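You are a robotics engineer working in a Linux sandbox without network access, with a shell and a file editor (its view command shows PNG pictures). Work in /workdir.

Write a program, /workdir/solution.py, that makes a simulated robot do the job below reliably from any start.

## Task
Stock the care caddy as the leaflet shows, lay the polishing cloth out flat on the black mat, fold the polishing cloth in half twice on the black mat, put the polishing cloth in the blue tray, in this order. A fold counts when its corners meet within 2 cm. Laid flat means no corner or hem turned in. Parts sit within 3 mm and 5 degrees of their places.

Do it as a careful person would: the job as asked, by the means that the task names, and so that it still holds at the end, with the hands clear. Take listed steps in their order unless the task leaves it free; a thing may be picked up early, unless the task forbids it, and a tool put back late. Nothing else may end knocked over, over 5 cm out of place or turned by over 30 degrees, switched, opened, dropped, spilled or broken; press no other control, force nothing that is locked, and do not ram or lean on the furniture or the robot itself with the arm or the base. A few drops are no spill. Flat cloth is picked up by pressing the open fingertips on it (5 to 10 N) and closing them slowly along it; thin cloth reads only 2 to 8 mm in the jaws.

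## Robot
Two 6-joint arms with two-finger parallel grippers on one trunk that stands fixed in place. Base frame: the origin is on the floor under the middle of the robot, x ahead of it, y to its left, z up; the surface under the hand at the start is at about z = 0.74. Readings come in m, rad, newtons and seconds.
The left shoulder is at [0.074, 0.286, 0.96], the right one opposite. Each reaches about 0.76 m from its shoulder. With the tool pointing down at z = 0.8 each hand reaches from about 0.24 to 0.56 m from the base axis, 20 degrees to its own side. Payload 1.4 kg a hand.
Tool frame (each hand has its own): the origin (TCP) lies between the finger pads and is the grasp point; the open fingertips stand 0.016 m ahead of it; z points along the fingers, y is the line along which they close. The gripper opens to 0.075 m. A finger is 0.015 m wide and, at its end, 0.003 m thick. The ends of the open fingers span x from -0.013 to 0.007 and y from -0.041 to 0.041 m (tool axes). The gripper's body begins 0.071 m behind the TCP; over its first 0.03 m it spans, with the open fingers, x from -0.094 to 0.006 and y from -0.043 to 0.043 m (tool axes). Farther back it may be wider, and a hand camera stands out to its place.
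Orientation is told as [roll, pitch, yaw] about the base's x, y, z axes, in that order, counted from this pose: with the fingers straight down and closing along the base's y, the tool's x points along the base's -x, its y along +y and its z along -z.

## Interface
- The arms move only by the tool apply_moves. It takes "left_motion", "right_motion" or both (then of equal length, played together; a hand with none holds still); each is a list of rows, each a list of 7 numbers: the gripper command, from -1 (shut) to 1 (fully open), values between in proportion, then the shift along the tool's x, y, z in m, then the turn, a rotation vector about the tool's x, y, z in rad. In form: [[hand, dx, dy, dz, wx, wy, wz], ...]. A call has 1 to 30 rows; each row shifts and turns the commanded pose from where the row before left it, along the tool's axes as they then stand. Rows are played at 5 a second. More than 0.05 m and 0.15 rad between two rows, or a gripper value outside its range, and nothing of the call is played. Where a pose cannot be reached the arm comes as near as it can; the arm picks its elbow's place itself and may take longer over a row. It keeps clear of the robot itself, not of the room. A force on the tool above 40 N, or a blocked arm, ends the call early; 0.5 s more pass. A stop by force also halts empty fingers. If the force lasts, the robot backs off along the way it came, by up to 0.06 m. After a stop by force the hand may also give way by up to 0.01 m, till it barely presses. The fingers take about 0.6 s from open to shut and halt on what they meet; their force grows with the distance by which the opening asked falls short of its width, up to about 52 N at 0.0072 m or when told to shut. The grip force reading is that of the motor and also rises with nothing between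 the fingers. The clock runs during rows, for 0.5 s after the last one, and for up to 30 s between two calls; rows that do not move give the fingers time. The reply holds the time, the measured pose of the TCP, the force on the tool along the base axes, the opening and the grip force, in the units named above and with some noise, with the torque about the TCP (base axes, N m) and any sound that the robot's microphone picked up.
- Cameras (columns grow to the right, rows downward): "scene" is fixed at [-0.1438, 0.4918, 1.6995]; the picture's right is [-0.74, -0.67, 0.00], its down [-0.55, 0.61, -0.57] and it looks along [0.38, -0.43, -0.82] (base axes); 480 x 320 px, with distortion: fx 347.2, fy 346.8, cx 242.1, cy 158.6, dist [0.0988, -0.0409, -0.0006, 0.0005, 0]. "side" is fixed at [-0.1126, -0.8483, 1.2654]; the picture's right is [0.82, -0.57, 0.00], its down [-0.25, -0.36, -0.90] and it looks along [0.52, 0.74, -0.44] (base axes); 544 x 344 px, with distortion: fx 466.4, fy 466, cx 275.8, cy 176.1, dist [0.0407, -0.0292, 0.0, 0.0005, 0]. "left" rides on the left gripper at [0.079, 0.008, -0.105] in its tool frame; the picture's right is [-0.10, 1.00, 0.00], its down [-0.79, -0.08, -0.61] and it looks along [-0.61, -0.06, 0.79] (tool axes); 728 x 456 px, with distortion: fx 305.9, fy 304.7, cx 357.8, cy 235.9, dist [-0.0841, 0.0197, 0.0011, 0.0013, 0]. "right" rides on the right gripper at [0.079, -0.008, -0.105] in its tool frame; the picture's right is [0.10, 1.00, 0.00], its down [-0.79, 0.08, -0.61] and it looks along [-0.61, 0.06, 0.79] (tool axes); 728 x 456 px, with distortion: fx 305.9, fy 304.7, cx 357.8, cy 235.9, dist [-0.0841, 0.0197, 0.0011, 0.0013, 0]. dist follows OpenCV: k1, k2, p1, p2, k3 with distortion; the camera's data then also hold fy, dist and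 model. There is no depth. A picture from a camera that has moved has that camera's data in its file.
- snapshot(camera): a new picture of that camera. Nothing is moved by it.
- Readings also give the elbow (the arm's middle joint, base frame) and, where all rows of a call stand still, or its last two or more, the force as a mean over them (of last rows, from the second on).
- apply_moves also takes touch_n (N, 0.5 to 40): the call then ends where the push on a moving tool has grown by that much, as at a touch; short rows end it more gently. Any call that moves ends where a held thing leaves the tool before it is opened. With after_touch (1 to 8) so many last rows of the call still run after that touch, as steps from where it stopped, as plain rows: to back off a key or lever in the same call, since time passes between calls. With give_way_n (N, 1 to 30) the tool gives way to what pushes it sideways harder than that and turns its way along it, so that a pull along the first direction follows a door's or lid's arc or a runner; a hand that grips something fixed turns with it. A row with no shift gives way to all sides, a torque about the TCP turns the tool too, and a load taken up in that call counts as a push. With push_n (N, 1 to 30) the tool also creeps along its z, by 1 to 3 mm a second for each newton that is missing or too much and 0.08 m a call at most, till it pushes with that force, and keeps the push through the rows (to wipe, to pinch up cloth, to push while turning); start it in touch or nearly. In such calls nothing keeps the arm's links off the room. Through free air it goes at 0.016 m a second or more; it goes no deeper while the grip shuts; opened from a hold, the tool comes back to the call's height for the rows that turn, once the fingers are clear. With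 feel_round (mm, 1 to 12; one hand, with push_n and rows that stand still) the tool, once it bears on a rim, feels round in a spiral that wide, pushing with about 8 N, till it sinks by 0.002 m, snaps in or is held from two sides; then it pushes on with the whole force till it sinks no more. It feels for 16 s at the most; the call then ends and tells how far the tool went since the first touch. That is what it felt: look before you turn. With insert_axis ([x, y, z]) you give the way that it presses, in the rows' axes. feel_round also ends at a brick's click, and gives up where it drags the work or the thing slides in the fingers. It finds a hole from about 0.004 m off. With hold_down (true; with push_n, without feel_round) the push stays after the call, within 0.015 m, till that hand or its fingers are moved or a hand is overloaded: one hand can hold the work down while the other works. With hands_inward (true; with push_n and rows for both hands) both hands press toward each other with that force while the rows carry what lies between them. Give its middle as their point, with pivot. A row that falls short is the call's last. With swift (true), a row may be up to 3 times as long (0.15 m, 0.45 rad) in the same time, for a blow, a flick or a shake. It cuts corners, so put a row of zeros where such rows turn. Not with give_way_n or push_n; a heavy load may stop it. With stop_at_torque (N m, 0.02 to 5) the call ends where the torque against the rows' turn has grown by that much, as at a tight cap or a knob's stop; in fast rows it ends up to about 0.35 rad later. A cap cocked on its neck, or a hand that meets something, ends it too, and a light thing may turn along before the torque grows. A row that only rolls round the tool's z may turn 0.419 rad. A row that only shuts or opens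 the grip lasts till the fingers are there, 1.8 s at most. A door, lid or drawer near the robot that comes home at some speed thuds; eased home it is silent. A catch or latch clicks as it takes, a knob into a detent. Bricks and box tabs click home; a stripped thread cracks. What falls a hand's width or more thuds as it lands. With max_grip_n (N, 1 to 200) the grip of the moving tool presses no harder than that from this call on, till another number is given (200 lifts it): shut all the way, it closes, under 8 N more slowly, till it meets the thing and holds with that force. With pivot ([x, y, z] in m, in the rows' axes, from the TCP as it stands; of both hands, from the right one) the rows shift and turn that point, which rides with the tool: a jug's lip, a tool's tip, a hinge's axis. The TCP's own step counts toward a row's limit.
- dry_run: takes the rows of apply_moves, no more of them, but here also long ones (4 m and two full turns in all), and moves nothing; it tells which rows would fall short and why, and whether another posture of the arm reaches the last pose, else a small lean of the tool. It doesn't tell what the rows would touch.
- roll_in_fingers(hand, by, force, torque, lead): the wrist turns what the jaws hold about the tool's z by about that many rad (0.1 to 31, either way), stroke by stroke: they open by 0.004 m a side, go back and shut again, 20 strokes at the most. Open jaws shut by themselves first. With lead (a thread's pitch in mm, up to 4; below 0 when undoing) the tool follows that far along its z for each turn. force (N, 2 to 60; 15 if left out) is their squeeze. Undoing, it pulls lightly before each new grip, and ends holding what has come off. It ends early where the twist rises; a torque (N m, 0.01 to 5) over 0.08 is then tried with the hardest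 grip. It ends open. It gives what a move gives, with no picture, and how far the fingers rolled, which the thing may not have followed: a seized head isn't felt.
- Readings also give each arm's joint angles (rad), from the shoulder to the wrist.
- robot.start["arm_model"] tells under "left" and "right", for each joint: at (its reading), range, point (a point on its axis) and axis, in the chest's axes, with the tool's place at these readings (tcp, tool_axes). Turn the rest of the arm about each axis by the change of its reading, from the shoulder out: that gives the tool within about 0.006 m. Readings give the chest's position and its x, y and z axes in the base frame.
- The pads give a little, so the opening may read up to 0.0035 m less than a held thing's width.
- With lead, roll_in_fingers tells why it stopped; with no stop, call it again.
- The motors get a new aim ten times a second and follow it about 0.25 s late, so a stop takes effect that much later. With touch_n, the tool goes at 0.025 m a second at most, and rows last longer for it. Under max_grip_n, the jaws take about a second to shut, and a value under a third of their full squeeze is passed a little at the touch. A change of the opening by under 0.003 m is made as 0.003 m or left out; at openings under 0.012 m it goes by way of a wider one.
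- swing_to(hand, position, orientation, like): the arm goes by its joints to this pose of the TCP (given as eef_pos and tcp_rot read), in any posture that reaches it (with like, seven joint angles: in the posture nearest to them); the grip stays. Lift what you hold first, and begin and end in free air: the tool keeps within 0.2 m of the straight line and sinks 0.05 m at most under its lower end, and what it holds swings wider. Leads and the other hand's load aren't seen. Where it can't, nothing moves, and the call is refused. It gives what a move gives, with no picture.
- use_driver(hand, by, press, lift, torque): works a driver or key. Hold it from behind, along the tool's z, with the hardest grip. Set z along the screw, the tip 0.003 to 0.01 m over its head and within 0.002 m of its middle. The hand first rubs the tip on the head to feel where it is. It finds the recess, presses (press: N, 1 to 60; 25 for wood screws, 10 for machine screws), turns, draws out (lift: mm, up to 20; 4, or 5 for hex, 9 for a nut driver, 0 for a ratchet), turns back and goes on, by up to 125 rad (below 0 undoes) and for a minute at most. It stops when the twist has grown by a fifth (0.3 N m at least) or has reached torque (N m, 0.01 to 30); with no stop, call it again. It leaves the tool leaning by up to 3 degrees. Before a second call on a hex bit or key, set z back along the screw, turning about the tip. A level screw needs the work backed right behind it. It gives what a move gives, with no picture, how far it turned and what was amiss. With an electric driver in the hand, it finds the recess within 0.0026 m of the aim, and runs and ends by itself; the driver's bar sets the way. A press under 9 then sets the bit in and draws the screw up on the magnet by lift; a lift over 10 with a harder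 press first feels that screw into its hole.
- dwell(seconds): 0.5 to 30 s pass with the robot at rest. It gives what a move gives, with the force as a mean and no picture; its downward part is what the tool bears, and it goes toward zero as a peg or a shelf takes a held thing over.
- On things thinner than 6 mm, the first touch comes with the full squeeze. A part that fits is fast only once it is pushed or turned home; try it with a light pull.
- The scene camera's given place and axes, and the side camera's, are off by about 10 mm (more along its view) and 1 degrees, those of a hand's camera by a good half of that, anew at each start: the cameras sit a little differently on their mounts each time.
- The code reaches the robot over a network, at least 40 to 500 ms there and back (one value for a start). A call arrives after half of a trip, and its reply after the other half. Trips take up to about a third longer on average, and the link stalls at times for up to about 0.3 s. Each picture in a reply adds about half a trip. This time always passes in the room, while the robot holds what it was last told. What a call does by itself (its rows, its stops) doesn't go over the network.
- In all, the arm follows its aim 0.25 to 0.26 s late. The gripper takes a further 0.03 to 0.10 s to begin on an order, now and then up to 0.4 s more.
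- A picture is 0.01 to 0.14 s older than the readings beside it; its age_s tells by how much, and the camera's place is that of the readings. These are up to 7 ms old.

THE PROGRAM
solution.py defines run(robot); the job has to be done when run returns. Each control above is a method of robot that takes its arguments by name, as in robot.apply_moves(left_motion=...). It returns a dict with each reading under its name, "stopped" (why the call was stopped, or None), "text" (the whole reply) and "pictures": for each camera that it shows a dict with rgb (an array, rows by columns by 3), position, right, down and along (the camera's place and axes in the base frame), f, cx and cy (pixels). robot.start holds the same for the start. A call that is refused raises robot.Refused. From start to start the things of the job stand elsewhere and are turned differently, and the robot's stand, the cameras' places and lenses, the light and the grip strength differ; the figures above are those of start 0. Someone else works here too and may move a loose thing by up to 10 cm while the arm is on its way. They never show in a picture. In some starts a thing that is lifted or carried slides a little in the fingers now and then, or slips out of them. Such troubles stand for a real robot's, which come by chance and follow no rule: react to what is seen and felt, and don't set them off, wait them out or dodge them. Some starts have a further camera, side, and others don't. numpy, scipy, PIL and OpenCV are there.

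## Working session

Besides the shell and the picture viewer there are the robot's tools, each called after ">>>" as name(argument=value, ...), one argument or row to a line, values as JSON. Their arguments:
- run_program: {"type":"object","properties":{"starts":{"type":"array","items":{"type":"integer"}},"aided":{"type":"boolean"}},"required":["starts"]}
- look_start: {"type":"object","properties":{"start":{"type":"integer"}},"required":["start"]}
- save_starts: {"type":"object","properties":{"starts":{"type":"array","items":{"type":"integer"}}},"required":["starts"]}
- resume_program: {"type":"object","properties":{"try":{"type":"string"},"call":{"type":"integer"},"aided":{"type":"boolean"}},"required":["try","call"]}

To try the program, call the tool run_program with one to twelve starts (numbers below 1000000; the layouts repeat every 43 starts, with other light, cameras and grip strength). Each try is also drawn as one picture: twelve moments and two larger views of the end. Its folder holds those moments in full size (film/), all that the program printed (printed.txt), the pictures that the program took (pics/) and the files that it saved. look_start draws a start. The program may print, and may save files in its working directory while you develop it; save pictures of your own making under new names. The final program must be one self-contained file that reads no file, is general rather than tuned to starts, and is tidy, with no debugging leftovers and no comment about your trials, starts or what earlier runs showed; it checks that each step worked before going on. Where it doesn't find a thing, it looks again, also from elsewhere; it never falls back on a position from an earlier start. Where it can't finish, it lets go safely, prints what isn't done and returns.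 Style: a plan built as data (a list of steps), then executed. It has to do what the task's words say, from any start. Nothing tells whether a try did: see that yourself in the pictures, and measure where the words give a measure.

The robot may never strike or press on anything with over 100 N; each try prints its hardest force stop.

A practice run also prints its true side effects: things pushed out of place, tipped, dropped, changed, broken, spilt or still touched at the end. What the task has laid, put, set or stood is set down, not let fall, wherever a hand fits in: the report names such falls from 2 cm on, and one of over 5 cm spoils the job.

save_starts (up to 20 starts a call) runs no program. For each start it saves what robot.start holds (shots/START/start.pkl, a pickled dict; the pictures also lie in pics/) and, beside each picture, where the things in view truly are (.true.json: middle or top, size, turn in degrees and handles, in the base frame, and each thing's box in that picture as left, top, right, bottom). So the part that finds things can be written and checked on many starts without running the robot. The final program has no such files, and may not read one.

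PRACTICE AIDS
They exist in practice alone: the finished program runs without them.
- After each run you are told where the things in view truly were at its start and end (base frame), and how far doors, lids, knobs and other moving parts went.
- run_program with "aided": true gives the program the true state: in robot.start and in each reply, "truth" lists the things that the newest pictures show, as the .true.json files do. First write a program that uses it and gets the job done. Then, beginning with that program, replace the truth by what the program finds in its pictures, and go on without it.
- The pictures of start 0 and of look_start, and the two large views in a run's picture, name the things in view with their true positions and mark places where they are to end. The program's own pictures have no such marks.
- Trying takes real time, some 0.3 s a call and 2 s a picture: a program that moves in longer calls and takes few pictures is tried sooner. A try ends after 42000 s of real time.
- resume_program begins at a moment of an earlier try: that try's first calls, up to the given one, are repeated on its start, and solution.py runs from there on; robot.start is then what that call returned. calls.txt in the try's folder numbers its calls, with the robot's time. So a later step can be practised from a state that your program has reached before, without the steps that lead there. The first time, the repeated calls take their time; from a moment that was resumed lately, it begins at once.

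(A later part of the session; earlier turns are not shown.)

```bash
cd /workdir && cat src/j_stocking.py
```

```text
class Carry:
    """A way to move a part: the hand's poses at both ends and between, the part's width there and the opening for it."""

    def __init__(self, cost, grip, end, width, opening):
        self.cost, self.grip, self.end, self.width, self.opening = cost, grip, end, width, opening
        self.stations = None


class Stocking:
    """Finding the parts and standing each in its hole, with the right hand."""

    SIDE = "right"
    STANCES = [(0.17, 0.24, 0.0), (0.13, 0.24, -0.7), (0.13, 0.24, 0.7), (0.03, 0.22, 0.0), (0.24, 0.3, -0.3)]
    DIP = 0.003  # how far a slanted part's near edge lies below the middle of its foot
    # The way of a part's foot into its hole, as (outward, upward, slant) from the middle of the rim.
    ENTRY = (0.006, 0.009, 1)
    DIVE = [(0.004, 0.0, 1), (-0.003, -0.005, 1), (-0.001, -0.009, 0), (0.0, -HOLE_DEPTH - 0.003, 0)]
    TRIES = [(0, 0), (0, 0), (0.002, 0.0015), (0.002, -0.0015), (-0.003, 0)]  # outward and sideways of where the hole is seen

    def __init__(self, cell):
        self.cell, self.hand, self.things = cell, cell.hands[self.SIDE], cell.room.things
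        self.loose, self.poses = list(PARTS), {}
        self.spent = {part: [] for part in PARTS}
        self.way = self.held = None

    def note(self, part, pose):
        self.poses[part] = pose
        self.things[part.name] = part.post(pose)

    def forget(self, part):
        self.poses.pop(part, None)
        self.things.pop(part.name, None)

    def note_caddy(self, caddy):
        self.cell.caddy = caddy
        self.things["caddy"] = Block(*caddy.box())
        for part in set(PARTS) - set(self.loose):
            self.note(part, self.seat_of(part))

    def seat_of(self, part):
        return standing(self.cell.caddy.hole(part.name) - HOLE_DEPTH * UP)

    def stands(self, part):
        pose = self.poses[part]
        return pose[2, 2] > 0.99 and pose[2, 3] < MAT_Z + 0.003 and self.things["caddy"].distance(pose[:3, 3]) > 0.005

    def masked(self, view):
        """Pixels that the parts cover."""
        return np.any([view.hidden] + [view.covered_by(part.post(pose).corners(), 3) for part, pose in self.poses.items()], axis=0)

    def spot(self, view):
        """Notes where the picture shows loose parts standing on the table, and returns those."""
        found = []
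        for part in self.loose:
            for foot in part.candidates(view, self.cell.mat.place + [-0.02, -0.28, 0], (0.28, 0.42), 18):
                pose = standing(at_height(foot, self.cell.ground(foot)))
                if self.things["caddy"].distance(foot + 0.01 * UP) > 0.005 and part.oddness(view, pose[None])[0] < 11:
                    seen, share = part.match(view, pose, (4, 3), [0.01, 0.01, 0.003] + [0.001] * 3)
                    found.append((min(share, 0.75) - part.oddness(view, seen[None])[0] / 14, part, at_height(seen[:3, 3], pose[2, 3])))
        taken = {}
        for score, part, foot in sorted(found, key=lambda f: -f[0]):
            if score > 0.25 and part not in taken and all(apart(foot, at) > 0.028 for at in taken.values()):
                taken[part] = foot
                self.note(part, standing(foot))
        return set(taken)

    def spot_tumbled(self, part, views, centre, half, least):
        """Notes how the pictures show a part lying; true if they do."""
        found = []
        for view in views:
            own = view.hidden
            view.hidden = np.any([own] + [view.covered_by(thing.corners()) for name, thing in self.things.items()
                                          if name == "leaflet" or name in HOLES and name != part.name], axis=0)
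            found.append(part.tumbled(view, centre, half))
            view.hidden = own
        score, pose = max(found, key=lambda f: f[0])
        say('  tumbled', part.name, [round(f[0], 2) for f in found], pose is not None and (apply(pose, part.height / 2 * UP), pose[:3, 2]), TR(part.name))
        if score > least:
            self.note(part, frame(rot(math.acos(pose[2, 2]) * unit(np.cross(UP, pose[:3, 2]))) @ rot(heading(pose[:3, 2]) * UP), pose[:3, 3]))
        return score > least

    def search(self, part):
        """Looks for the loose parts, from one place after another till it has seen them all; true if it saw this one."""
        cell, seen, views = self.cell, set(), []
        for stance in self.STANCES:
            view = cell.look_at(self.SIDE, cell.caddy.place, *stance)
            if not seen:
                score, caddy = locate(view, Caddy, cell.caddy.place, 0.13, 30, self.masked(view))
                if score > 0.3 and apart(caddy.place, cell.caddy.place) > 0.012:
                    cell.caddy = caddy
                if not self.poses:
                    cell.learn([view], [cell.mat, cell.caddy])
                self.note_caddy(cell.caddy)
            seen |= self.spot(view)
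            views.append(view)
            if len(seen) == len(self.loose):
                return True
        for beside in (0.2, -0.2, None):
            seen |= {other for other in self.loose
                     if other not in seen and self.spot_tumbled(other, views, cell.caddy.place - [0.06, 0, 0], 0.36, 0.52)}
            if part in seen or beside is None:
                return part in seen
            views = [cell.look_at(self.SIDE, cell.caddy.place + [0, beside, 0], back, 0.22, 3 * beside) for back in (0.15, 0.0)]
            seen |= self.spot(views[0]) | self.spot(views[1])

    @staticmethod
    def holding(part, pose, yaw, lean):
        """The hand's pose when it holds the part at this pose."""
        return pose @ frame(tool_axes(yaw, lean), part.grip_height * UP)

    def slant(self, part, outward):
        """The turn that leans a part's top toward the robot."""
        return math.asin(self.DIP / part.radius) * np.cross(outward, UP)

    def tightness(self, part, poses, lean, width, skip=()):
        """Yaws at which the hand can come down on a part that stands at these poses, with a cost for each."""
        foot = poses[0][:3, 3]
        radial = self.cell.radial(self.SIDE, foot)
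        yaws = radial + np.radians(np.arange(-105, 106, 15))
        grips = np.array([raised(self.holding(part, pose, yaws, lean), rise) for pose in poses for rise in (0.0, 0.025, 0.06)])
        room = self.cell.room_at(self.SIDE, grips, width, (part.name, *skip)).min(axis=0)
        eyes = (grips[2] @ self.cell.arms[self.SIDE].mount())[:, :3, 3]
        blind = eyes[:, 0] + (foot[0] - part.radius - eyes[:, 0]) * (eyes[:, 2] - TRUNK_Z) / (eyes[:, 2] - foot[2]) < TRUNK_X + 0.008
        return [(120 * max(0.016 - r, 0) + 0.15 * abs(yaw - radial) + 2 * b, yaw) for r, yaw, b in zip(room, yaws, blind) if r > 0.001]

    def ways_to_hole(self, part):
        """All ways to carry a standing part into its hole."""
        pose, seat, opening = self.poses[part], self.seat_of(part), min(OPEN_WIDTH, part.grip_width + 0.024)
        entry = seat @ frame(rot(self.slant(part, level(self.cell.radial(self.SIDE, seat[:3, 3])))), HOLE_DEPTH * UP)
        ways = []
        for lean in np.radians([0, 8, 16, 24, 32]):
            placings = [(cost, yaw, self.holding(part, seat, yaw, lean))
                        for cost, yaw in self.tightness(part, [seat, entry], lean, part.free_width, ["caddy"])]
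            for picking, first in self.tightness(part, [pose], lean, opening):
                grip = self.holding(part, pose, first, lean)
                ways += [Carry(picking + 1.5 * placing + abs(lean - 0.15) + 0.1 * abs(last - first), grip, end, part.grip_width, opening)
                         for placing, last, end in placings]
        return ways

    def tumbled_grips(self, part):
        """The likeliest grips on a tumbled part, across it or end to end, as (cost, pose in its axes, width, opening)."""
        cell, side, pose = self.cell, self.SIDE, self.poses[part]
        yaws, leans, backs = map(np.ravel, np.meshgrid(np.radians(np.arange(0, 360, 30)), np.radians(np.arange(-180, 180, 6)), (0.002, 0.008)))
        hands = frame(tool_axes(yaws, leans), np.zeros(3)) @ standing(-np.outer(backs, UP))
        kinds = [(0.5 * np.abs(leans), standing((part.grip_height - 0.004) * UP), part.grip_width),
                 (2 + 99 * np.abs(np.sin(yaws)), frame(rot([math.pi / 2, 0, 0]), part.height / 2 * UP), part.height)]
        kinds += [(2 + 0.5 * np.abs(leans), standing((low + high) / 2 * UP), 2 * radius)
                  for low, high, radius in part.walls if 2 * radius < part.grip_width - 0.01]
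        found = []
        for cost, centre, width in kinds:
            for spare in [spare for spare in (0.021, 0.008) if width + spare <= OPEN_WIDTH + 1e-6]:
                poses = pose @ centre @ hands
                middles, radii = cell.balls(side, poses, width + spare)
                room = np.min([cell.room_at(side, raised(poses, rise), width + spare, [part.name]) for rise in (0.0, 0.025, 0.06)], axis=0)
                free = (np.min(middles[..., 2] - radii, axis=1) > cell.ground(pose[:3, 3]) + 0.001) & (poses[:, 2, 2] < -0.6)
                costs = cost + 100 * np.maximum(0.014 - room, 0) + 20 * backs + 2 * np.abs(poses[:, 2, 1]) - 90 * spare
                found += [(costs[i], centre @ hands[i], width, width + spare) for i in np.flatnonzero(free & (room > -0.002) & (costs < 9))]
        return sorted(found, key=lambda f: f[0])[:40]

    def ways_to_mat(self, part):
        """Ways to stand a part on the mat, or else to lay it there the way it is best taken."""
        cell, side, pose, ways = self.cell, self.SIDE, self.poses[part], []
        for picking, grip, width, opening in self.tumbled_grips(part):
            for spot in cell.mat.place + [[0.04, -0.11, 0], [-0.04, -0.11, 0], [-0.11, -0.11, 0]]:
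                inward = cell.radial(side, spot) + math.pi
                turns = [(4 * abs(tilt), rot(yaw * UP) @ rot(tilt * grip[:3, 1])) for yaw in np.radians(np.arange(0, 360, 15))
                         for tilt in (0.0, 0.1, -0.1, 0.2, -0.2) if abs(grip[2, 1]) < 0.5]
                turns += [(4 + 0.2 * abs(aside) + 20 * abs(spot[0] - 0.39), rot((inward + aside - heading(pose[:3, 2])) * UP) @ pose[:3, :3])
                          for aside in (0.0, 0.8, -0.8, 1.6, -1.6)]
                axes = np.array([turn for _, turn in turns])
                lowest = (part.corners() @ axes[:, 2].T).min(axis=0)
                ends = frame(axes, at_height(spot, MAT_Z - 0.002) - np.outer(lowest, UP)) @ grip
                room = np.min([cell.room_at(side, raised(ends, rise), opening, [part.name]) for rise in (0.0, 0.06)], axis=0)
                ways += [Carry(picking + cost + 60 * max(0.014 - r, 0) + 0.2 * gap(pose @ grip, end)[1] + 5 * max(0.3 - spot[0], 0),
                               pose @ grip, end, width, opening) for (cost, _), r, end in zip(turns, room, ends) if r > 0.003]
        return ways

    def route(self, part, way):
        """Poses that carry the part from above its grip to above its end, as low as the way is clear; or None."""
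        points = apply(inverse(way.grip) @ self.poses[part], part.corners())
        aside = np.cross(UP, unit((way.end - way.grip)[:3, 3] * [1, 1, 0]))
        for height, detour in sorted(((h, d) for h in (0.782, 0.812, 0.835, 0.865) for d in (0, 0.05, -0.05, 0.1, -0.1)),
                                     key=lambda choice: choice[0] + 0.2 * abs(choice[1])):
            stations = [raised(pose, max(0.0, height - apply(pose, points)[:, 2].min()))
                        for pose in (way.grip, shifted(blend(way.grip, way.end, 0.5), detour * aside), way.end)]
            fine = np.vstack([blend(a, b, np.linspace(0, 1, 10)) for a, b in zip(stations, stations[1:])])
            room = self.cell.room_at(self.SIDE, fine, way.width, [part.name])
            clear = self.cell.room.distance(apply(fine, points), [part.name]).min(axis=1)
            if all(space.min() > max(0.0, min(0.012, space[0] - 0.001, space[-1] - 0.001)) for space in (room, clear)):
                return stations
        return None

    def choose(self, part, ways, spent):
        """The cheapest of these ways that the robot can go, or None; grips like those already spent cost more."""
        refused = []
        for way in sorted(ways, key=lambda way: way.cost + sum(gap(way.grip, pose)[1] < 0.2 for pose in spent))[:300]:
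            way.stations = not any(np.array_equal(way.grip, pose) for pose in refused) and self.route(part, way)
            if way.stations and not self.cell.can({self.SIDE: [raised(way.grip, 0.06), shifted(way.grip, [-0.004, 0, -0.002])]}, way.opening):
                refused.append(way.grip)
            elif way.stations and self.cell.can({self.SIDE: way.stations + [way.end]}, way.width):
                return way
        return None

    def plan(self, part, spent):
        """A way into the hole; or to the mat, for a better grip, where there is none or it keeps failing."""
        kinds = [self.ways_to_hole, self.ways_to_mat] if self.stands(part) else [self.ways_to_mat]
        for slack, kind in itertools.product((0.0, 0.012, 0.025), kinds[::-1] if len(spent) % 3 == 2 else kinds):
            self.cell.room.slack = slack
            way = self.choose(part, kind(part), spent)
            self.cell.room.slack = 0.0
            if way:
                return way
        raise Trouble(f"there is no clear way to carry the {part.name}")

    def holds(self):
        return abs(self.hand.width - self.way.width + 0.001) < 0.007 and self.hand.grip < -0.9

    def grip(self):
        """Comes down on a part from just above and takes hold of it."""
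        cell, side = self.cell, self.SIDE
        cell.move({side: raised(self.way.grip, 0.035)}, speed=0.1)
        cell.rig.trim([side], 0.002)
        if cell.move({side: self.way.grip}, speed=0.08, rest=1):
            return False
        cell.rig.trim([side])
        cell.set_grips({side: grip_for(self.way.width + 0.004)}, 2)
        cell.set_grips({side: -1.0}, 2)
        return self.holds()

    def fetch(self, part, spent):
        """Plans a way for the part and takes hold of it; false if it is no longer where it was."""
        cell, side = self.cell, self.SIDE
        for _ in range(4):
            known, stood = dict(self.poses), self.stands(part)
            way = self.way = self.plan(part, spent)
            try:
                cell.travel({side: raised(way.grip, 0.06)}, {side: way.opening}, rest=1)
            except Hindered:
                break
            view = cell.look(side)
            if part not in self.spot(view) and not self.spot_tumbled(part, [view], way.grip[:3, 3], 0.06, 0.5 if stood else 0.35):
                break
            gripped = apply(inverse(known[part]), way.grip[:3, 3]) * UP
            moves = {other: apply(pose, gripped) - apply(known.get(other, np.eye(4)), gripped) for other, pose in self.poses.items()}
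            if np.linalg.norm(list(moves.values()), axis=1).max() < 0.015 and known[part][:3, 2] @ self.poses[part][:3, 2] > 0.97:
                way.grip, way.stations[0] = shifted(way.grip, moves[part]), shifted(way.stations[0], moves[part])
                if not self.grip():
                    self.let_go(way.opening)
                    break
                self.held = inverse(cell.pose(side)) @ self.poses[part]
                self.held[1, 3] -= apply(self.held, gripped)[1]
                self.forget(part)
                return True
        spent.append(way.grip)
        return False

    def see_held(self, part, view):
        """Puts right how the part lies in the hand."""
        eye, found = view.mount[:3, 3], []
        for starts in (guesses((0, 0.008, 0.001), (2, 0.006, 0.002)), guesses((0, 0.006, 0.0015), (2, 0.004, 0.002), (4, 0.35, 0.05)),
                       guesses((0, 0.018, 0.002), (2, 0.018, 0.002), (4, 0.2, 0.1))):
            seen = match_outline(view, part, lambda six: inverse(view.mount) @ nudge(six) @ self.held, (5, 3, 2),
                                 [0.01, 0.003, 0.01, 0.05, 0.3, 0.001], starts=starts)
            found += [(seen[2], shifted(nudge(seen[0]) @ self.held, part.BLUR * eye))] if seen else []
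            if seen and seen[2] > 0.62:
                break
        share, held = max(found, key=lambda f: f[0], default=(0.0, None))
        say('  held', round(share, 2), len(found), held is not None and np.degrees(held[:2, 2]))
        if share > 0.4:
            self.held = held

    def see_caddy(self, view, hidden):
        """How the hand truly stands to the caddy, as a shift in its own axes; None if the caddy is not there."""
        caddy = self.cell.caddy
        seen = sight(view, caddy, caddy.place, (6, 4, 3), [0.008] * 3 + [0.01] * 3, hidden, guesses((0, 0.016, 0.002), (1, 0.016, 0.002)))
        return nudge(seen[0]) if seen and seen[2] > 0.6 else None

    def measure(self, part):
        """That shift, from a new picture of the held part over the caddy; None if either is gone."""
        view = self.cell.look(self.SIDE)
        self.see_held(part, view)
        fix = self.see_caddy(view, self.masked(view) | view.covered_by(apply(view.tool @ self.held, part.corners()), 4))
        return fix if self.holds() else None

    def outward(self):
        """The level direction in which the arm's three pitch joints move the hand."""
        return level(self.hand.arm.solve(self.cell.pose(self.SIDE))[0] * self.hand.arm.axes[0, 2])

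    def foot_off(self, part, fix):
        """How far the held part's foot is outward of, beside and above the middle of its hole's rim."""
        off, outward = (self.cell.pose(self.SIDE) @ fix @ self.held)[:3, 3] - self.cell.caddy.hole(part.name), self.outward()
        return np.array([off @ outward, off @ np.cross(UP, outward), off[2]])

    def setting(self, foot, turn=(0, 0, 0), fix=np.eye(4)):
        """The hand's pose in which the held part has its foot at this point, and stands upright but for that turn."""
        axes = (self.cell.pose(self.SIDE) @ fix @ self.held)[:3, :3]
        upright = rot(math.acos(min(axes[2, 2], 1)) * unit(np.cross(axes[:, 2], UP))) @ axes
        return frame(rot(turn) @ upright, foot) @ inverse(self.held) @ inverse(fix)

    def entering(self, part, fix, out, up, slant):
        foot = self.cell.caddy.hole(part.name) + out * self.outward() + up * UP
        return self.setting(foot, slant * self.slant(part, self.outward()), fix)

    def line_up(self, part, fix):
        """Swings the arm about its first joint till the part is neither left nor right of its hole."""
        lever = apart(self.cell.caddy.hole(part.name), self.hand.arm.base) * self.hand.arm.axes[0, 2]
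        for _ in range(5):
            aside = self.foot_off(part, fix)[1]
            say('    aside', self.foot_off(part, fix) * 1000)
            if abs(aside) < 0.0006:
                return
            self.cell.bend(self.SIDE, [[-0.8 * aside / lever, 0, 0, 0, 0, 0]])

    def dive(self, part, fix):
        """Slides the part in aslant, near edge first, and stands it up on its way down, unless the rim stops it."""
        arm = self.hand.arm
        for station in self.DIVE:
            for _ in range(2):
                reading = self.cell.arms[self.SIDE].reading_for(self.entering(part, fix, *station))
                self.cell.bend(self.SIDE, [(arm.solve(reading) - arm.solve(self.hand.pose)) * [0, 1, 1, 1, 0, 0]], speed=0.03)
                say('    at', station, self.foot_off(part, fix) * 1000, self.hand.force)
                short = self.foot_off(part, fix)[2] - max(station[1], -HOLE_DEPTH)
                if short < 0.003 or self.hand.force[2] > 5:
                    break
            if short > 0.0055 or not self.holds():
                return

    def seat(self, part):
        """Lowers the held part into its hole; true once a picture shows it on the hole's floor."""
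        cell, side, first = self.cell, self.SIDE, self.held
        fix = self.measure(part)
        for out, aside in self.TRIES:
            if fix is None or first[:3, 2] @ self.held[:3, 2] < math.cos(0.3):
                return False
            cell.move({side: self.entering(part, fix, *self.ENTRY)}, speed=0.05, rest=1)
            fix = self.measure(part)
            if fix is None:
                return False
            fix = shifted(fix, -cell.pose(side)[:3, :3].T @ (out * self.outward() + aside * np.cross(UP, self.outward())))
            self.line_up(part, fix)
            self.dive(part, fix)
            tag('seated'); fix = self.measure(part); tag('seat')
            say('  down', fix is not None and self.foot_off(part, fix) * 1000)
            if fix is not None and self.foot_off(part, fix)[2] < 0.005 - HOLE_DEPTH:
                if self.foot_off(part, fix)[2] > 0.002 - HOLE_DEPTH:
                    cell.shift({side: -0.004 * UP}, speed=0.03)
                return True
            cell.shift({side: 0.015 * UP}, speed=0.05)
        return False

    def let_go(self, width):
        cell, side = self.cell, self.SIDE
        if self.hand.force[2] > 4:
            cell.shift({side: min(self.hand.force[2] - 2, 10) / 1500 * UP})
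        cell.set_grips({side: max(self.hand.grip, grip_for(width))}, 3)
        pose = cell.pose(side)
        cell.move({side: shifted(pose, -0.06 * unit(pose[:3, 2] - UP))}, speed=0.1, persist=True)

    def put_back(self):
        """Carries the held part back to where it stood."""
        cell, side, spot = self.cell, self.SIDE, self.way.grip[:3, 3]
        cell.move({side: [raised(cell.pose(side), 0.02)] + self.way.stations[::-1]}, speed=0.1, persist=True)
        if self.holds():
            cell.move({side: self.setting(at_height(spot, cell.ground(spot) - 0.003))}, speed=0.06, rest=1)

    def set_down(self, part):
        """Lowers the held part on to the mat."""
        cell, side, end = self.cell, self.SIDE, self.way.end
        self.see_held(part, cell.look(side))
        lowest = apply(end @ self.held, part.corners())[:, 2].min()
        cell.move({side: raised(end, MAT_Z - 0.003 - lowest)}, speed=0.05, rest=1)

    def seated(self, part, view):
        """Whether the picture shows the part upright in its hole."""
        seat = self.seat_of(part)
        fix = self.see_caddy(view, self.masked(view) | view.covered_by(part.post(seat).corners(), 3))
        if fix is not None:
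            view.pose = view.tool @ fix @ view.mount
        pose, share = part.match(view, seat, (4, 3), [0.003, 0.003, 0.004, 0.03, 0.03, 0.001],
                                 starts=guesses((0, 0.003, 0.0015), (1, 0.003, 0.0015)))
        off, odd = apply(pose, part.height * UP) - apply(seat, part.height * UP), part.oddness(view, pose[None])[0]
        say('  seated?', off * 1000, np.degrees(pose[:2, 2]), round(share, 2), 'odd', round(odd, 1))
        return share - odd / 25 > 0.25 and np.linalg.norm(off) < 0.006 and pose[2, 2] > math.cos(0.09)

    def attempt(self, part):
        """Finds the part, takes it and carries it one way; true if it is then seen in its hole."""
        cell, side, spent = self.cell, self.SIDE, self.spent[part]
        tag('search')
        if not self.search(part):
            raise Trouble(f"the {part.name} was not found")
        tag('fetch'); got = self.fetch(part, spent); way = self.way
        say('  fetch', part.name, got, str([np.round([*tips_of(p), math.degrees(heading(-p[:3, 0])), -math.degrees(math.asin(p[2, 0]))], 3).tolist() for p in (way.grip, way.end)]).replace(' ', ''), self.hand.width)
        if not got:
            return False
        tag('seat')
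        carried = not cell.move({side: way.stations}, speed=0.1) and self.holds()
        if cell.ground(way.end[:3, 3]) == MAT_Z:
            if carried:
                self.set_down(part)
            self.let_go(way.opening); say('RIGHTED', carried)
            return False
        done = carried and self.seat(part)
        if not done and self.holds():
            spent += [way.grip, way.grip]; say('PUT BACK')
            self.put_back()
        self.let_go(part.free_width if done else way.opening)
        tag('check' if done else 'lost')
        ok = self.seated(part, cell.look(side)) or done and self.seated(part, cell.look_at(side, cell.caddy.place, 0.08, 0.15)); t = TR(part.name); say('  RESULT', part.name, done, ok, ((np.array(t['centre']) - TR('care caddy')['centre'])[:2] - HOLES[part.name][:2]) * 1000, t['foot_top_z'], t['tilt'])
        return ok

    def stock(self, part):
        self.cell.travel({"left": self.cell.home("left")})
        if self.attempt(part):
            self.loose.remove(part)
            self.note(part, self.seat_of(part))

    def has_stocked(self, part):
        return part not in self.loose

    def put_down(self):
        if self.way and self.holds():
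            self.put_back()
            self.let_go(self.way.opening)
```

```bash
cd /workdir && cat src/i_part_sight.py src/a_base.py
```

```text
class Part:
    """One of the caddy's parts, round about its axis; heights count from its foot.

    walls are (from, to, radius); rings are lines round it as (height, radius, whether it gets paler upward);
    patches are (height, radius, tints, their spread), the first being the top face."""

    BLUR = 0.011  # the share by which blurred edges make it seem farther off than it is
    TURNING = np.array([0.3, 0.06, 0.08])  # how much more its tints vary when it lies on its side

    def __init__(self, name, top, walls, rings, grip, patches):
        self.name, self.walls, self.rings = name, walls, rings
        self.height, self.top_radius = top
        self.radius = max(radius for _, _, radius in walls)
        self.grip_height, self.grip_width = grip
        self.free_width = 2 * self.radius + 0.011
        self.patch_heights, self.patch_radii, self.tints, self.spreads = map(np.array, zip(*patches))
        self.profile = np.array(sorted([(z, radius) for *ends, radius in walls for z in ends] + [ring[:2] for ring in rings] + [top]))

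    def post(self, pose):
        return Post(pose, self.radius, self.height)

    def corners(self):
        return np.vstack([z * UP + radius * circle(12) for z, radius in [(0.0, self.radius), *self.profile]])

    def shows(self, points, eye, margin):
        """Which of these points it does not hide from the eye itself."""
        ways = (eye - points) / np.linalg.norm(eye - points, axis=1, keepdims=True)
        on_ray = points + np.multiply.outer([0.003, 0.007, 0.012, 0.02, 0.03, 0.045, 0.07], ways)
        radii = np.interp(on_ray[..., 2], *self.profile.T, left=-1, right=-1)
        return np.all(np.hypot(on_ray[..., 0], on_ray[..., 1]) > radii + margin, axis=0)

    def outline(self, eye):
        """The top's rim, the rings and the flanks, as far as the eye sees them."""
        facing, far = heading(eye), math.hypot(eye[0], eye[1])
        ring = circle(36)
        pieces = [(self.height * UP + self.top_radius * ring, np.cross(ring, UP), ring, 0.0)]
        pieces += [(z * UP + radius * ring, np.cross(ring, UP), np.tile(UP, (36, 1)), 0.0005) for z, radius, _ in self.rings]
        for low, high, radius in self.walls:
            if far > 1.4 * radius:
                sides = level(facing + np.array([-1, 1]) * math.acos(radius / far))
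                pieces += [(z * UP + radius * sides, np.tile(UP, (2, 1)), sides, -0.001) for z in np.arange(low + 0.001, high, 0.003)]
        points, tangents, outward = [np.vstack(column) for column in list(zip(*pieces))[:3]]
        shown = self.shows(points, eye, np.concatenate([np.full(len(piece[0]), piece[3]) for piece in pieces]))
        return points[shown], tangents[shown], outward[shown]

    def edges(self, view, points, pixels, normals, reach):
        rise = np.gradient(profiles(view.cached(root_colours), pixels, normals, reach), axis=1)
        rise = ndimage.gaussian_filter1d(rise, 0.8 if reach > 4 else 0.3, axis=1) / 0.22
        paler = sum(way * (points[:, 2:] == z) for z, _, way in self.rings)
        return np.where(paler == 0, np.linalg.norm(rise, axis=2), 1.5 * paler * rise[..., 2])

    def oddness(self, view, poses, count=9):
        """How far the colours of its top and near side are off what they should be at each pose, in spreads squared."""
        eye = np.einsum("nji,nj->ni", poses[:, :3, :3], view.pose[:3, 3] - poses[:, :3, 3])
        arc = level(heading(eye)[:, None] + 1.8 * (np.arange(count) - count // 2) / count)
        spots = [z * UP + radius * (arc if i else 0 * arc + circle(count))
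                 for i, (z, radius) in enumerate(zip(self.patch_heights, self.patch_radii))]
        pixels = view.project(apply(poses, np.concatenate(spots, axis=1)))
        free = sample((~view.hidden).astype(np.float32), pixels).reshape(len(poses), -1, count).mean(axis=2) > 0.6
        facing = np.tile(np.hypot(eye[:, :1], eye[:, 1:2]) - self.radius > 0.12 * np.abs(eye[:, 2:]), len(spots))
        facing[:, 0] = eye[:, 2] - self.height > 0.35 * np.linalg.norm(eye, axis=1)
        colours = np.median(sample(view.cached(tints), pixels).reshape(len(poses), -1, count, 3), axis=2)
        turned = (1 - poses[:, 2:3, 2:3].clip(0, 1)) * self.TURNING
        odd = np.minimum(np.sum(((colours - self.tints) / (self.spreads + turned)) ** 2, axis=2), 24)
        return np.mean(np.where(facing, np.where(free, odd, [24] + [8] * (len(spots) - 1)), 5), axis=1)

    def contrast(self, view, poses):
        """How well its flanks stand out from what is beside them at each pose, from 0 to 1."""
        eye = np.einsum("nji,nj->ni", poses[:, :3, :3], view.pose[:3, 3] - poses[:, :3, 3])
        sides = level(heading(eye)[:, None] + [-math.pi / 2, math.pi / 2])
        heights = np.linspace(0.1, 0.9, 5) * self.height
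        inner, outer = [sample(view.cached(root_colours), view.project(apply(poses, np.concatenate(
            [z * UP + (np.interp(z, *self.profile.T) + by) * sides for z in heights], axis=1)))) for by in (-0.005, 0.005)]
        return np.minimum(np.linalg.norm(inner - outer, axis=2) / 2.5, 1).mean(axis=1)

    def match(self, view, pose, reaches, spread, hidden=False, starts=None):
        """Its pose as fitted to the picture from this guess, and the share of its outline that fits."""
        middle = frame(np.eye(3), self.height / 2 * UP)
        local = inverse(view.pose) @ pose @ middle
        found = match_outline(view, self, lambda six: local @ nudge(six) @ inverse(middle), reaches, spread, hidden, starts)
        return (pose @ middle @ nudge(found[0]) @ inverse(middle), found[2]) if found else (pose, 0.0)

    def tumbled(self, view, centre, half):
        """The best score and pose with which the picture shows it near this point, however it may lie."""
        middles = level_grid([*centre[:2], 0], (half, half), 0.005, 0.765).reshape(-1, 3)
        middles = middles[sample((~view.hidden).astype(np.float32), view.project(middles)[None])[0] > 0.5]
        tries = []
        for tilt in np.radians([0, 30, 60, 85, 110] if len(middles) else []):
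            for axes in rot(tilt * circle(max(1, round(20 * math.sin(tilt))))):
                poses = frame(axes, middles - self.height / 2 * axes[:, 2])
                poses = poses[np.argsort(self.oddness(view, poses, 1))[:300]]
                costs = self.oddness(view, poses) - 12 * self.contrast(view, poses)
                tries += [(costs[i], poses[i]) for i in np.argsort(costs)[:2]]
        found = sorted((self.settle(view, pose) for _, pose in sorted(tries, key=lambda t: t[0])[:60]), key=lambda f: -f[0])
        return max(found + [self.settle(view, pose) for _, pose in found[:8]], key=lambda f: f[0], default=(0.0, None))

    def settle(self, view, pose):
        """The score and pose that a rough guess at how it lies comes to."""
        pose, share = self.match(view, pose, (9, 6, 4, 3, 2), [0.008] * 3 + [0.25, 0.25, 0.001])
        resting = abs(apply(pose, self.corners())[:, 2].min() - TABLE_Z - 0.012) < 0.025
        return resting * (share - self.oddness(view, pose[None])[0] / 25), pose

    def candidates(self, view, centre, half, count):
        """Feet of the likeliest places at which the picture shows a disc like its top."""
        step = 0.0015
        grid = level_grid([*centre[:2], 0], half, step, TABLE_Z + self.height)
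        pixels = view.project(grid)
        down, across = np.gradient(sample(view.cached(root_colours), pixels), axis=(0, 1))
        rise = down + 1j * across
        free = ndimage.binary_erosion(sample((~view.hidden).astype(np.float32), pixels) > 0.99)
        lines = free * np.sum(rise ** 2, axis=2) / (np.sum(np.abs(rise) ** 2, axis=2) + 0.1)
        offsets = np.add.outer(np.arange(-22, 23), 1j * np.arange(-22, 23))
        ring = np.exp(-(np.abs(offsets) - self.top_radius / step) ** 2 / 1.5)
        score = signal.fftconvolve(lines, ring / ring.sum() * np.exp(-2j * np.angle(offsets)), "same").real
        best = (score == ndimage.maximum_filter(score, 9)) & (score > 0.2)
        return [at_height(point, TABLE_Z) for point in grid[best][np.argsort(-score[best])[:count]]]


def root_colours(rgb):
    return np.sqrt(cv2.GaussianBlur(rgb.astype(np.float32), (0, 0), 0.7))


def tints(rgb):
    """Brightness, redness and yellowness, each counted from that of the green table."""
    logs = log_colours(rgb)
    image = np.dstack([logs.mean(axis=2), logs[..., 0] - logs[..., 1], yellowness(rgb)])
    table = (greenness(rgb) > 0.07) & (greenness(rgb) < 0.3) & (logs[..., 1] > logs[..., 0])
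    return image - np.median(image[table] if table.sum() > 500 else image.reshape(-1, 3), axis=0)


POT = dict(top=(0.0468, 0.0149), walls=[(0.0057, 0.0263, 0.0149), (0.035, 0.046, 0.015)],
           rings=[(0.0003, 0.0146, 0), (0.0057, 0.0149, 1), (0.0263, 0.0149, -1)], grip=(0.042, 0.030))
PARTS = [
    Part("floor oil bottle", top=(0.0998, 0.0108), walls=[(0.003, 0.046, 0.0188), (0.048, 0.068, 0.0193), (0.086, 0.099, 0.0108)],
         rings=[(0.0003, 0.019, 0), (0.0475, 0.0193, 1), (0.0682, 0.0193, -1), (0.0858, 0.0108, 0)], grip=(0.060, 0.038),
         patches=[(0.100, 0.005, (-0.5, 0.14, -0.03), (0.45, 0.04, 0.08)), (0.025, 0.019, (-0.8, -0.24, 0.15), (0.35, 0.07, 0.08)),
                  (0.080, 0.015, (-0.3, -0.2, 0.13), (0.3, 0.12, 0.08))]),
    Part("beeswax jar", top=(0.0398, 0.0269), walls=[(0.0042, 0.0248, 0.0264), (0.029, 0.039, 0.027)],
         rings=[(0.0042, 0.0264, 1), (0.0248, 0.0264, -1)], grip=(0.036, 0.054),
         patches=[(0.040, 0.013, (0.3, 0.19, 0.75), (0.3, 0.1, 0.45)), (0.015, 0.027, (-0.16, 0.18, 0.18), (0.4, 0.04, 0.14)),
                  (0.034, 0.027, (-0.37, 0.33, 1.1), (0.35, 0.07, 0.35))]),
    Part("felt buffer", top=(0.0475, 0.0133), walls=[(0.002, 0.016, 0.022), (0.030, 0.044, 0.0151)],
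         rings=[(0.0003, 0.0217, 0), (0.0085, 0.0218, -1), (0.0169, 0.0217, 0), (0.024, 0.0121, 0)], grip=(0.044, 0.030),
         patches=[(0.048, 0.007, (0.3, 0.32, 0.36), (0.2, 0.08, 0.1)), (0.012, 0.022, (-0.38, 0.35, 0.4), (0.35, 0.05, 0.08)),
                  (0.036, 0.015, (-0.25, 0.41, 0.52), (0.35, 0.04, 0.07))]),
    Part("light stain pot", **POT,
         patches=[(0.047, 0.007, (0.54, 0.13, 0.05), (0.2, 0.05, 0.11)), (0.015, 0.015, (-0.13, 0.17, 0.13), (0.35, 0.04, 0.07)),
                  (0.038, 0.015, (0.05, 0.21, 0.26), (0.3, 0.04, 0.09))]),
    Part("dark stain pot", **POT,
         patches=[(0.047, 0.007, (-0.3, 0.36, 0.2), (0.35, 0.13, 0.14)), (0.015, 0.015, (-0.17, 0.16, 0.13), (0.4, 0.04, 0.07)),
                  (0.038, 0.015, (-1.0, 0.33, 0.29), (0.3, 0.12, 0.11))])]
import contextlib
import dataclasses
import itertools
import math
import re
from functools import partial
from typing import Callable

import cv2
import numpy as np
from scipy import ndimage, signal
from scipy.spatial.transform import Rotation

SIDES = ("left", "right")
TABLE_Z = 0.740
MAT_Z = 0.744
OPEN_WIDTH = 0.075
FINGERTIPS = np.array([0.002, 0.0, 0.016])
FINGERS_DOWN = np.diag([-1.0, 1.0, -1.0])
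UP = np.array([0.0, 0.0, 1.0])


def other_side(side):
    return SIDES[1 - SIDES.index(side)]


def rot(vector):
    vector = np.array(vector, float)
    return Rotation.from_rotvec(vector.reshape(-1, 3)).as_matrix().reshape(vector.shape + (3,))


def rotvec(matrix):
    return Rotation.from_matrix(matrix).as_rotvec()


def unit(v):
    v = np.asarray(v, float)
    return v / max(np.linalg.norm(v), 1e-12)


def wrap(angle, period=2 * math.pi):
    return (angle + period / 2) % period - period / 2


def heading(vector):
    vector = np.asarray(vector, float)
    return np.arctan2(vector[..., 1], vector[..., 0])


def level(angle):
    return np.stack([np.cos(angle), np.sin(angle), np.zeros_like(angle)], -1)


def at_height(point, z):
    return np.array([point[0], point[1], z], float)


def apart(a, b):
    """Level distance between two points."""
    return math.hypot(a[0] - b[0], a[1] - b[1])


def frame(axes, origin):
    pose = np.zeros(np.broadcast_shapes(np.shape(axes)[:-2], np.shape(origin)[:-1]) + (4, 4))
    pose[..., :3, :3], pose[..., :3, 3], pose[..., 3, 3] = axes, origin, 1.0
    return pose


def standing(point):
    return frame(np.eye(3), point)


def inverse(pose):
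    return frame(pose[:3, :3].T, -pose[:3, :3].T @ pose[:3, 3])


def apply(pose, points):
    """Points given in a pose's own axes, in the axes that the pose (or each of several) is given in."""
    points = np.asarray(points, float)
    origin = pose[..., :3, 3] if points.ndim == 1 or pose.ndim == 2 else pose[..., None, :3, 3]
    return points @ np.swapaxes(pose[..., :3, :3], -1, -2) + origin


def nudge(six):
    return frame(rot(six[3:]), six[:3])


def shifted(pose, by):
    return frame(pose[..., :3, :3], pose[..., :3, 3] + by)


def raised(pose, by):
    return shifted(pose, by * UP)


def tool_axes(yaw, lean=0.0):
    """Fingers down, turned by yaw, their tips leaning ahead by lean."""
    return rot(np.multiply.outer(yaw, UP)) @ rot(np.multiply.outer(lean, [0, -1, 0])) @ FINGERS_DOWN


def tips_of(pose):
    return apply(pose, FINGERTIPS)


def with_tips_at(point, axes):
    return frame(axes, point - axes @ FINGERTIPS)


def blend(a, b, share):
    turn = rot(np.multiply.outer(share, rotvec(a[:3, :3].T @ b[:3, :3])))
    return frame(a[:3, :3] @ turn, a[:3, 3] + np.multiply.outer(share, b[:3, 3] - a[:3, 3]))


class Kinematics:
    """One arm's joints (yaw, three pitches, yaw, roll), from the robot's own description of it."""

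    JOINTS = [0, 1, 3, 4, 5, 6]

    def __init__(self, start, side):
        model = start["arm_model"][side]
        chest = np.array(start["chest position"], float)
        self.range = np.array(model["range"])[self.JOINTS]
        self.range[2, 0] = 0.5
        self.points = np.array(model["point"])[self.JOINTS] + chest
        self.axes = np.array([unit(a) for a in np.array(model["axis"])[self.JOINTS]])
        self.tool = frame(Rotation.from_matrix(np.array(model["tool_axes"]).T).as_matrix(), model["tcp"] + chest)
        self.first = self.tool
        self.tool, self.points, self.axes = self.chain(-np.array(model["at"])[self.JOINTS])
        self.base = self.points[0]
        self.wrist = apply(inverse(self.tool), [self.points[3, 0], self.base[1], self.points[4, 2]])

    def chain(self, q):
        """Tool pose, and each joint's point and axis, at joint angles q."""
        turns = rot(self.axes * np.asarray(q)[..., None])
        turn, shift, points, axes = np.broadcast_to(np.eye(3), turns[..., 0, :, :].shape), 0.0, [], []
        for i in range(6):
            points.append(turn @ self.points[i] + shift)
            axes.append(turn @ self.axes[i])
            turn = turn @ turns[..., i, :, :]
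            shift = points[i] - turn @ self.points[i]
        return frame(turn, shift) @ self.tool, np.stack(points, -2), np.stack(axes, -2)

    def forward(self, q):
        return self.chain(q)[0]

    def solve(self, pose, least_elbow=-math.inf):
        """Joint angles that give this pose (or each of several), whatever their ranges."""
        shoulder, elbow, pitch, turn = (self.points[1:5] - self.base)[:, [0, 2]]
        wrist = apply(pose, self.wrist) - self.base
        yaw, sign = heading(wrist), self.axes[4, 0]
        rest = rot(np.multiply.outer(-yaw, UP)) @ pose[..., :3, :3] @ self.tool[:3, :3].T
        tilt = np.arctan2(sign * rest[..., 0, 1], sign * rest[..., 2, 1])
        roll = np.arctan2(sign * rest[..., 1, 0], -sign * rest[..., 1, 2])
        upper, fore, link = elbow[1] - shoulder[1], np.linalg.norm(pitch - elbow), turn[1] - pitch[1]
        out = np.hypot(wrist[..., 0], wrist[..., 1]) - shoulder[0] - link * np.sin(tilt)
        up = wrist[..., 2] - shoulder[1] - link * np.cos(tilt)
        fold = np.arccos(np.clip((out ** 2 + up ** 2 - upper ** 2 - fore ** 2) / (2 * upper * fore), -1, 1))
        fold = np.maximum(fold, least_elbow + math.atan2(*(pitch - elbow)))
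        first = np.arctan2(out, up) - np.arctan2(fore * np.sin(fold), upper + fore * np.cos(fold))
        second = fold - math.atan2(*(pitch - elbow))
        return np.stack([yaw * self.axes[0, 2], first, second, wrap(tilt - first - second),
                         np.arccos(np.clip(rest[..., 1, 1], -1, 1)), roll], -1)

    def allows(self, q, margin=0.0):
        return np.all((q > self.range[:, 0] + margin) & (q < self.range[:, 1] - margin), axis=-1)

    def nearest(self, pose):
        """The pose itself, or the one at which the joints come to their ends."""
        low, high = self.range.T + [[0.012], [-0.012]]
        return pose if self.allows(self.solve(pose), 0.012) else self.forward(np.clip(self.solve(pose, low[2]), low, high))
```

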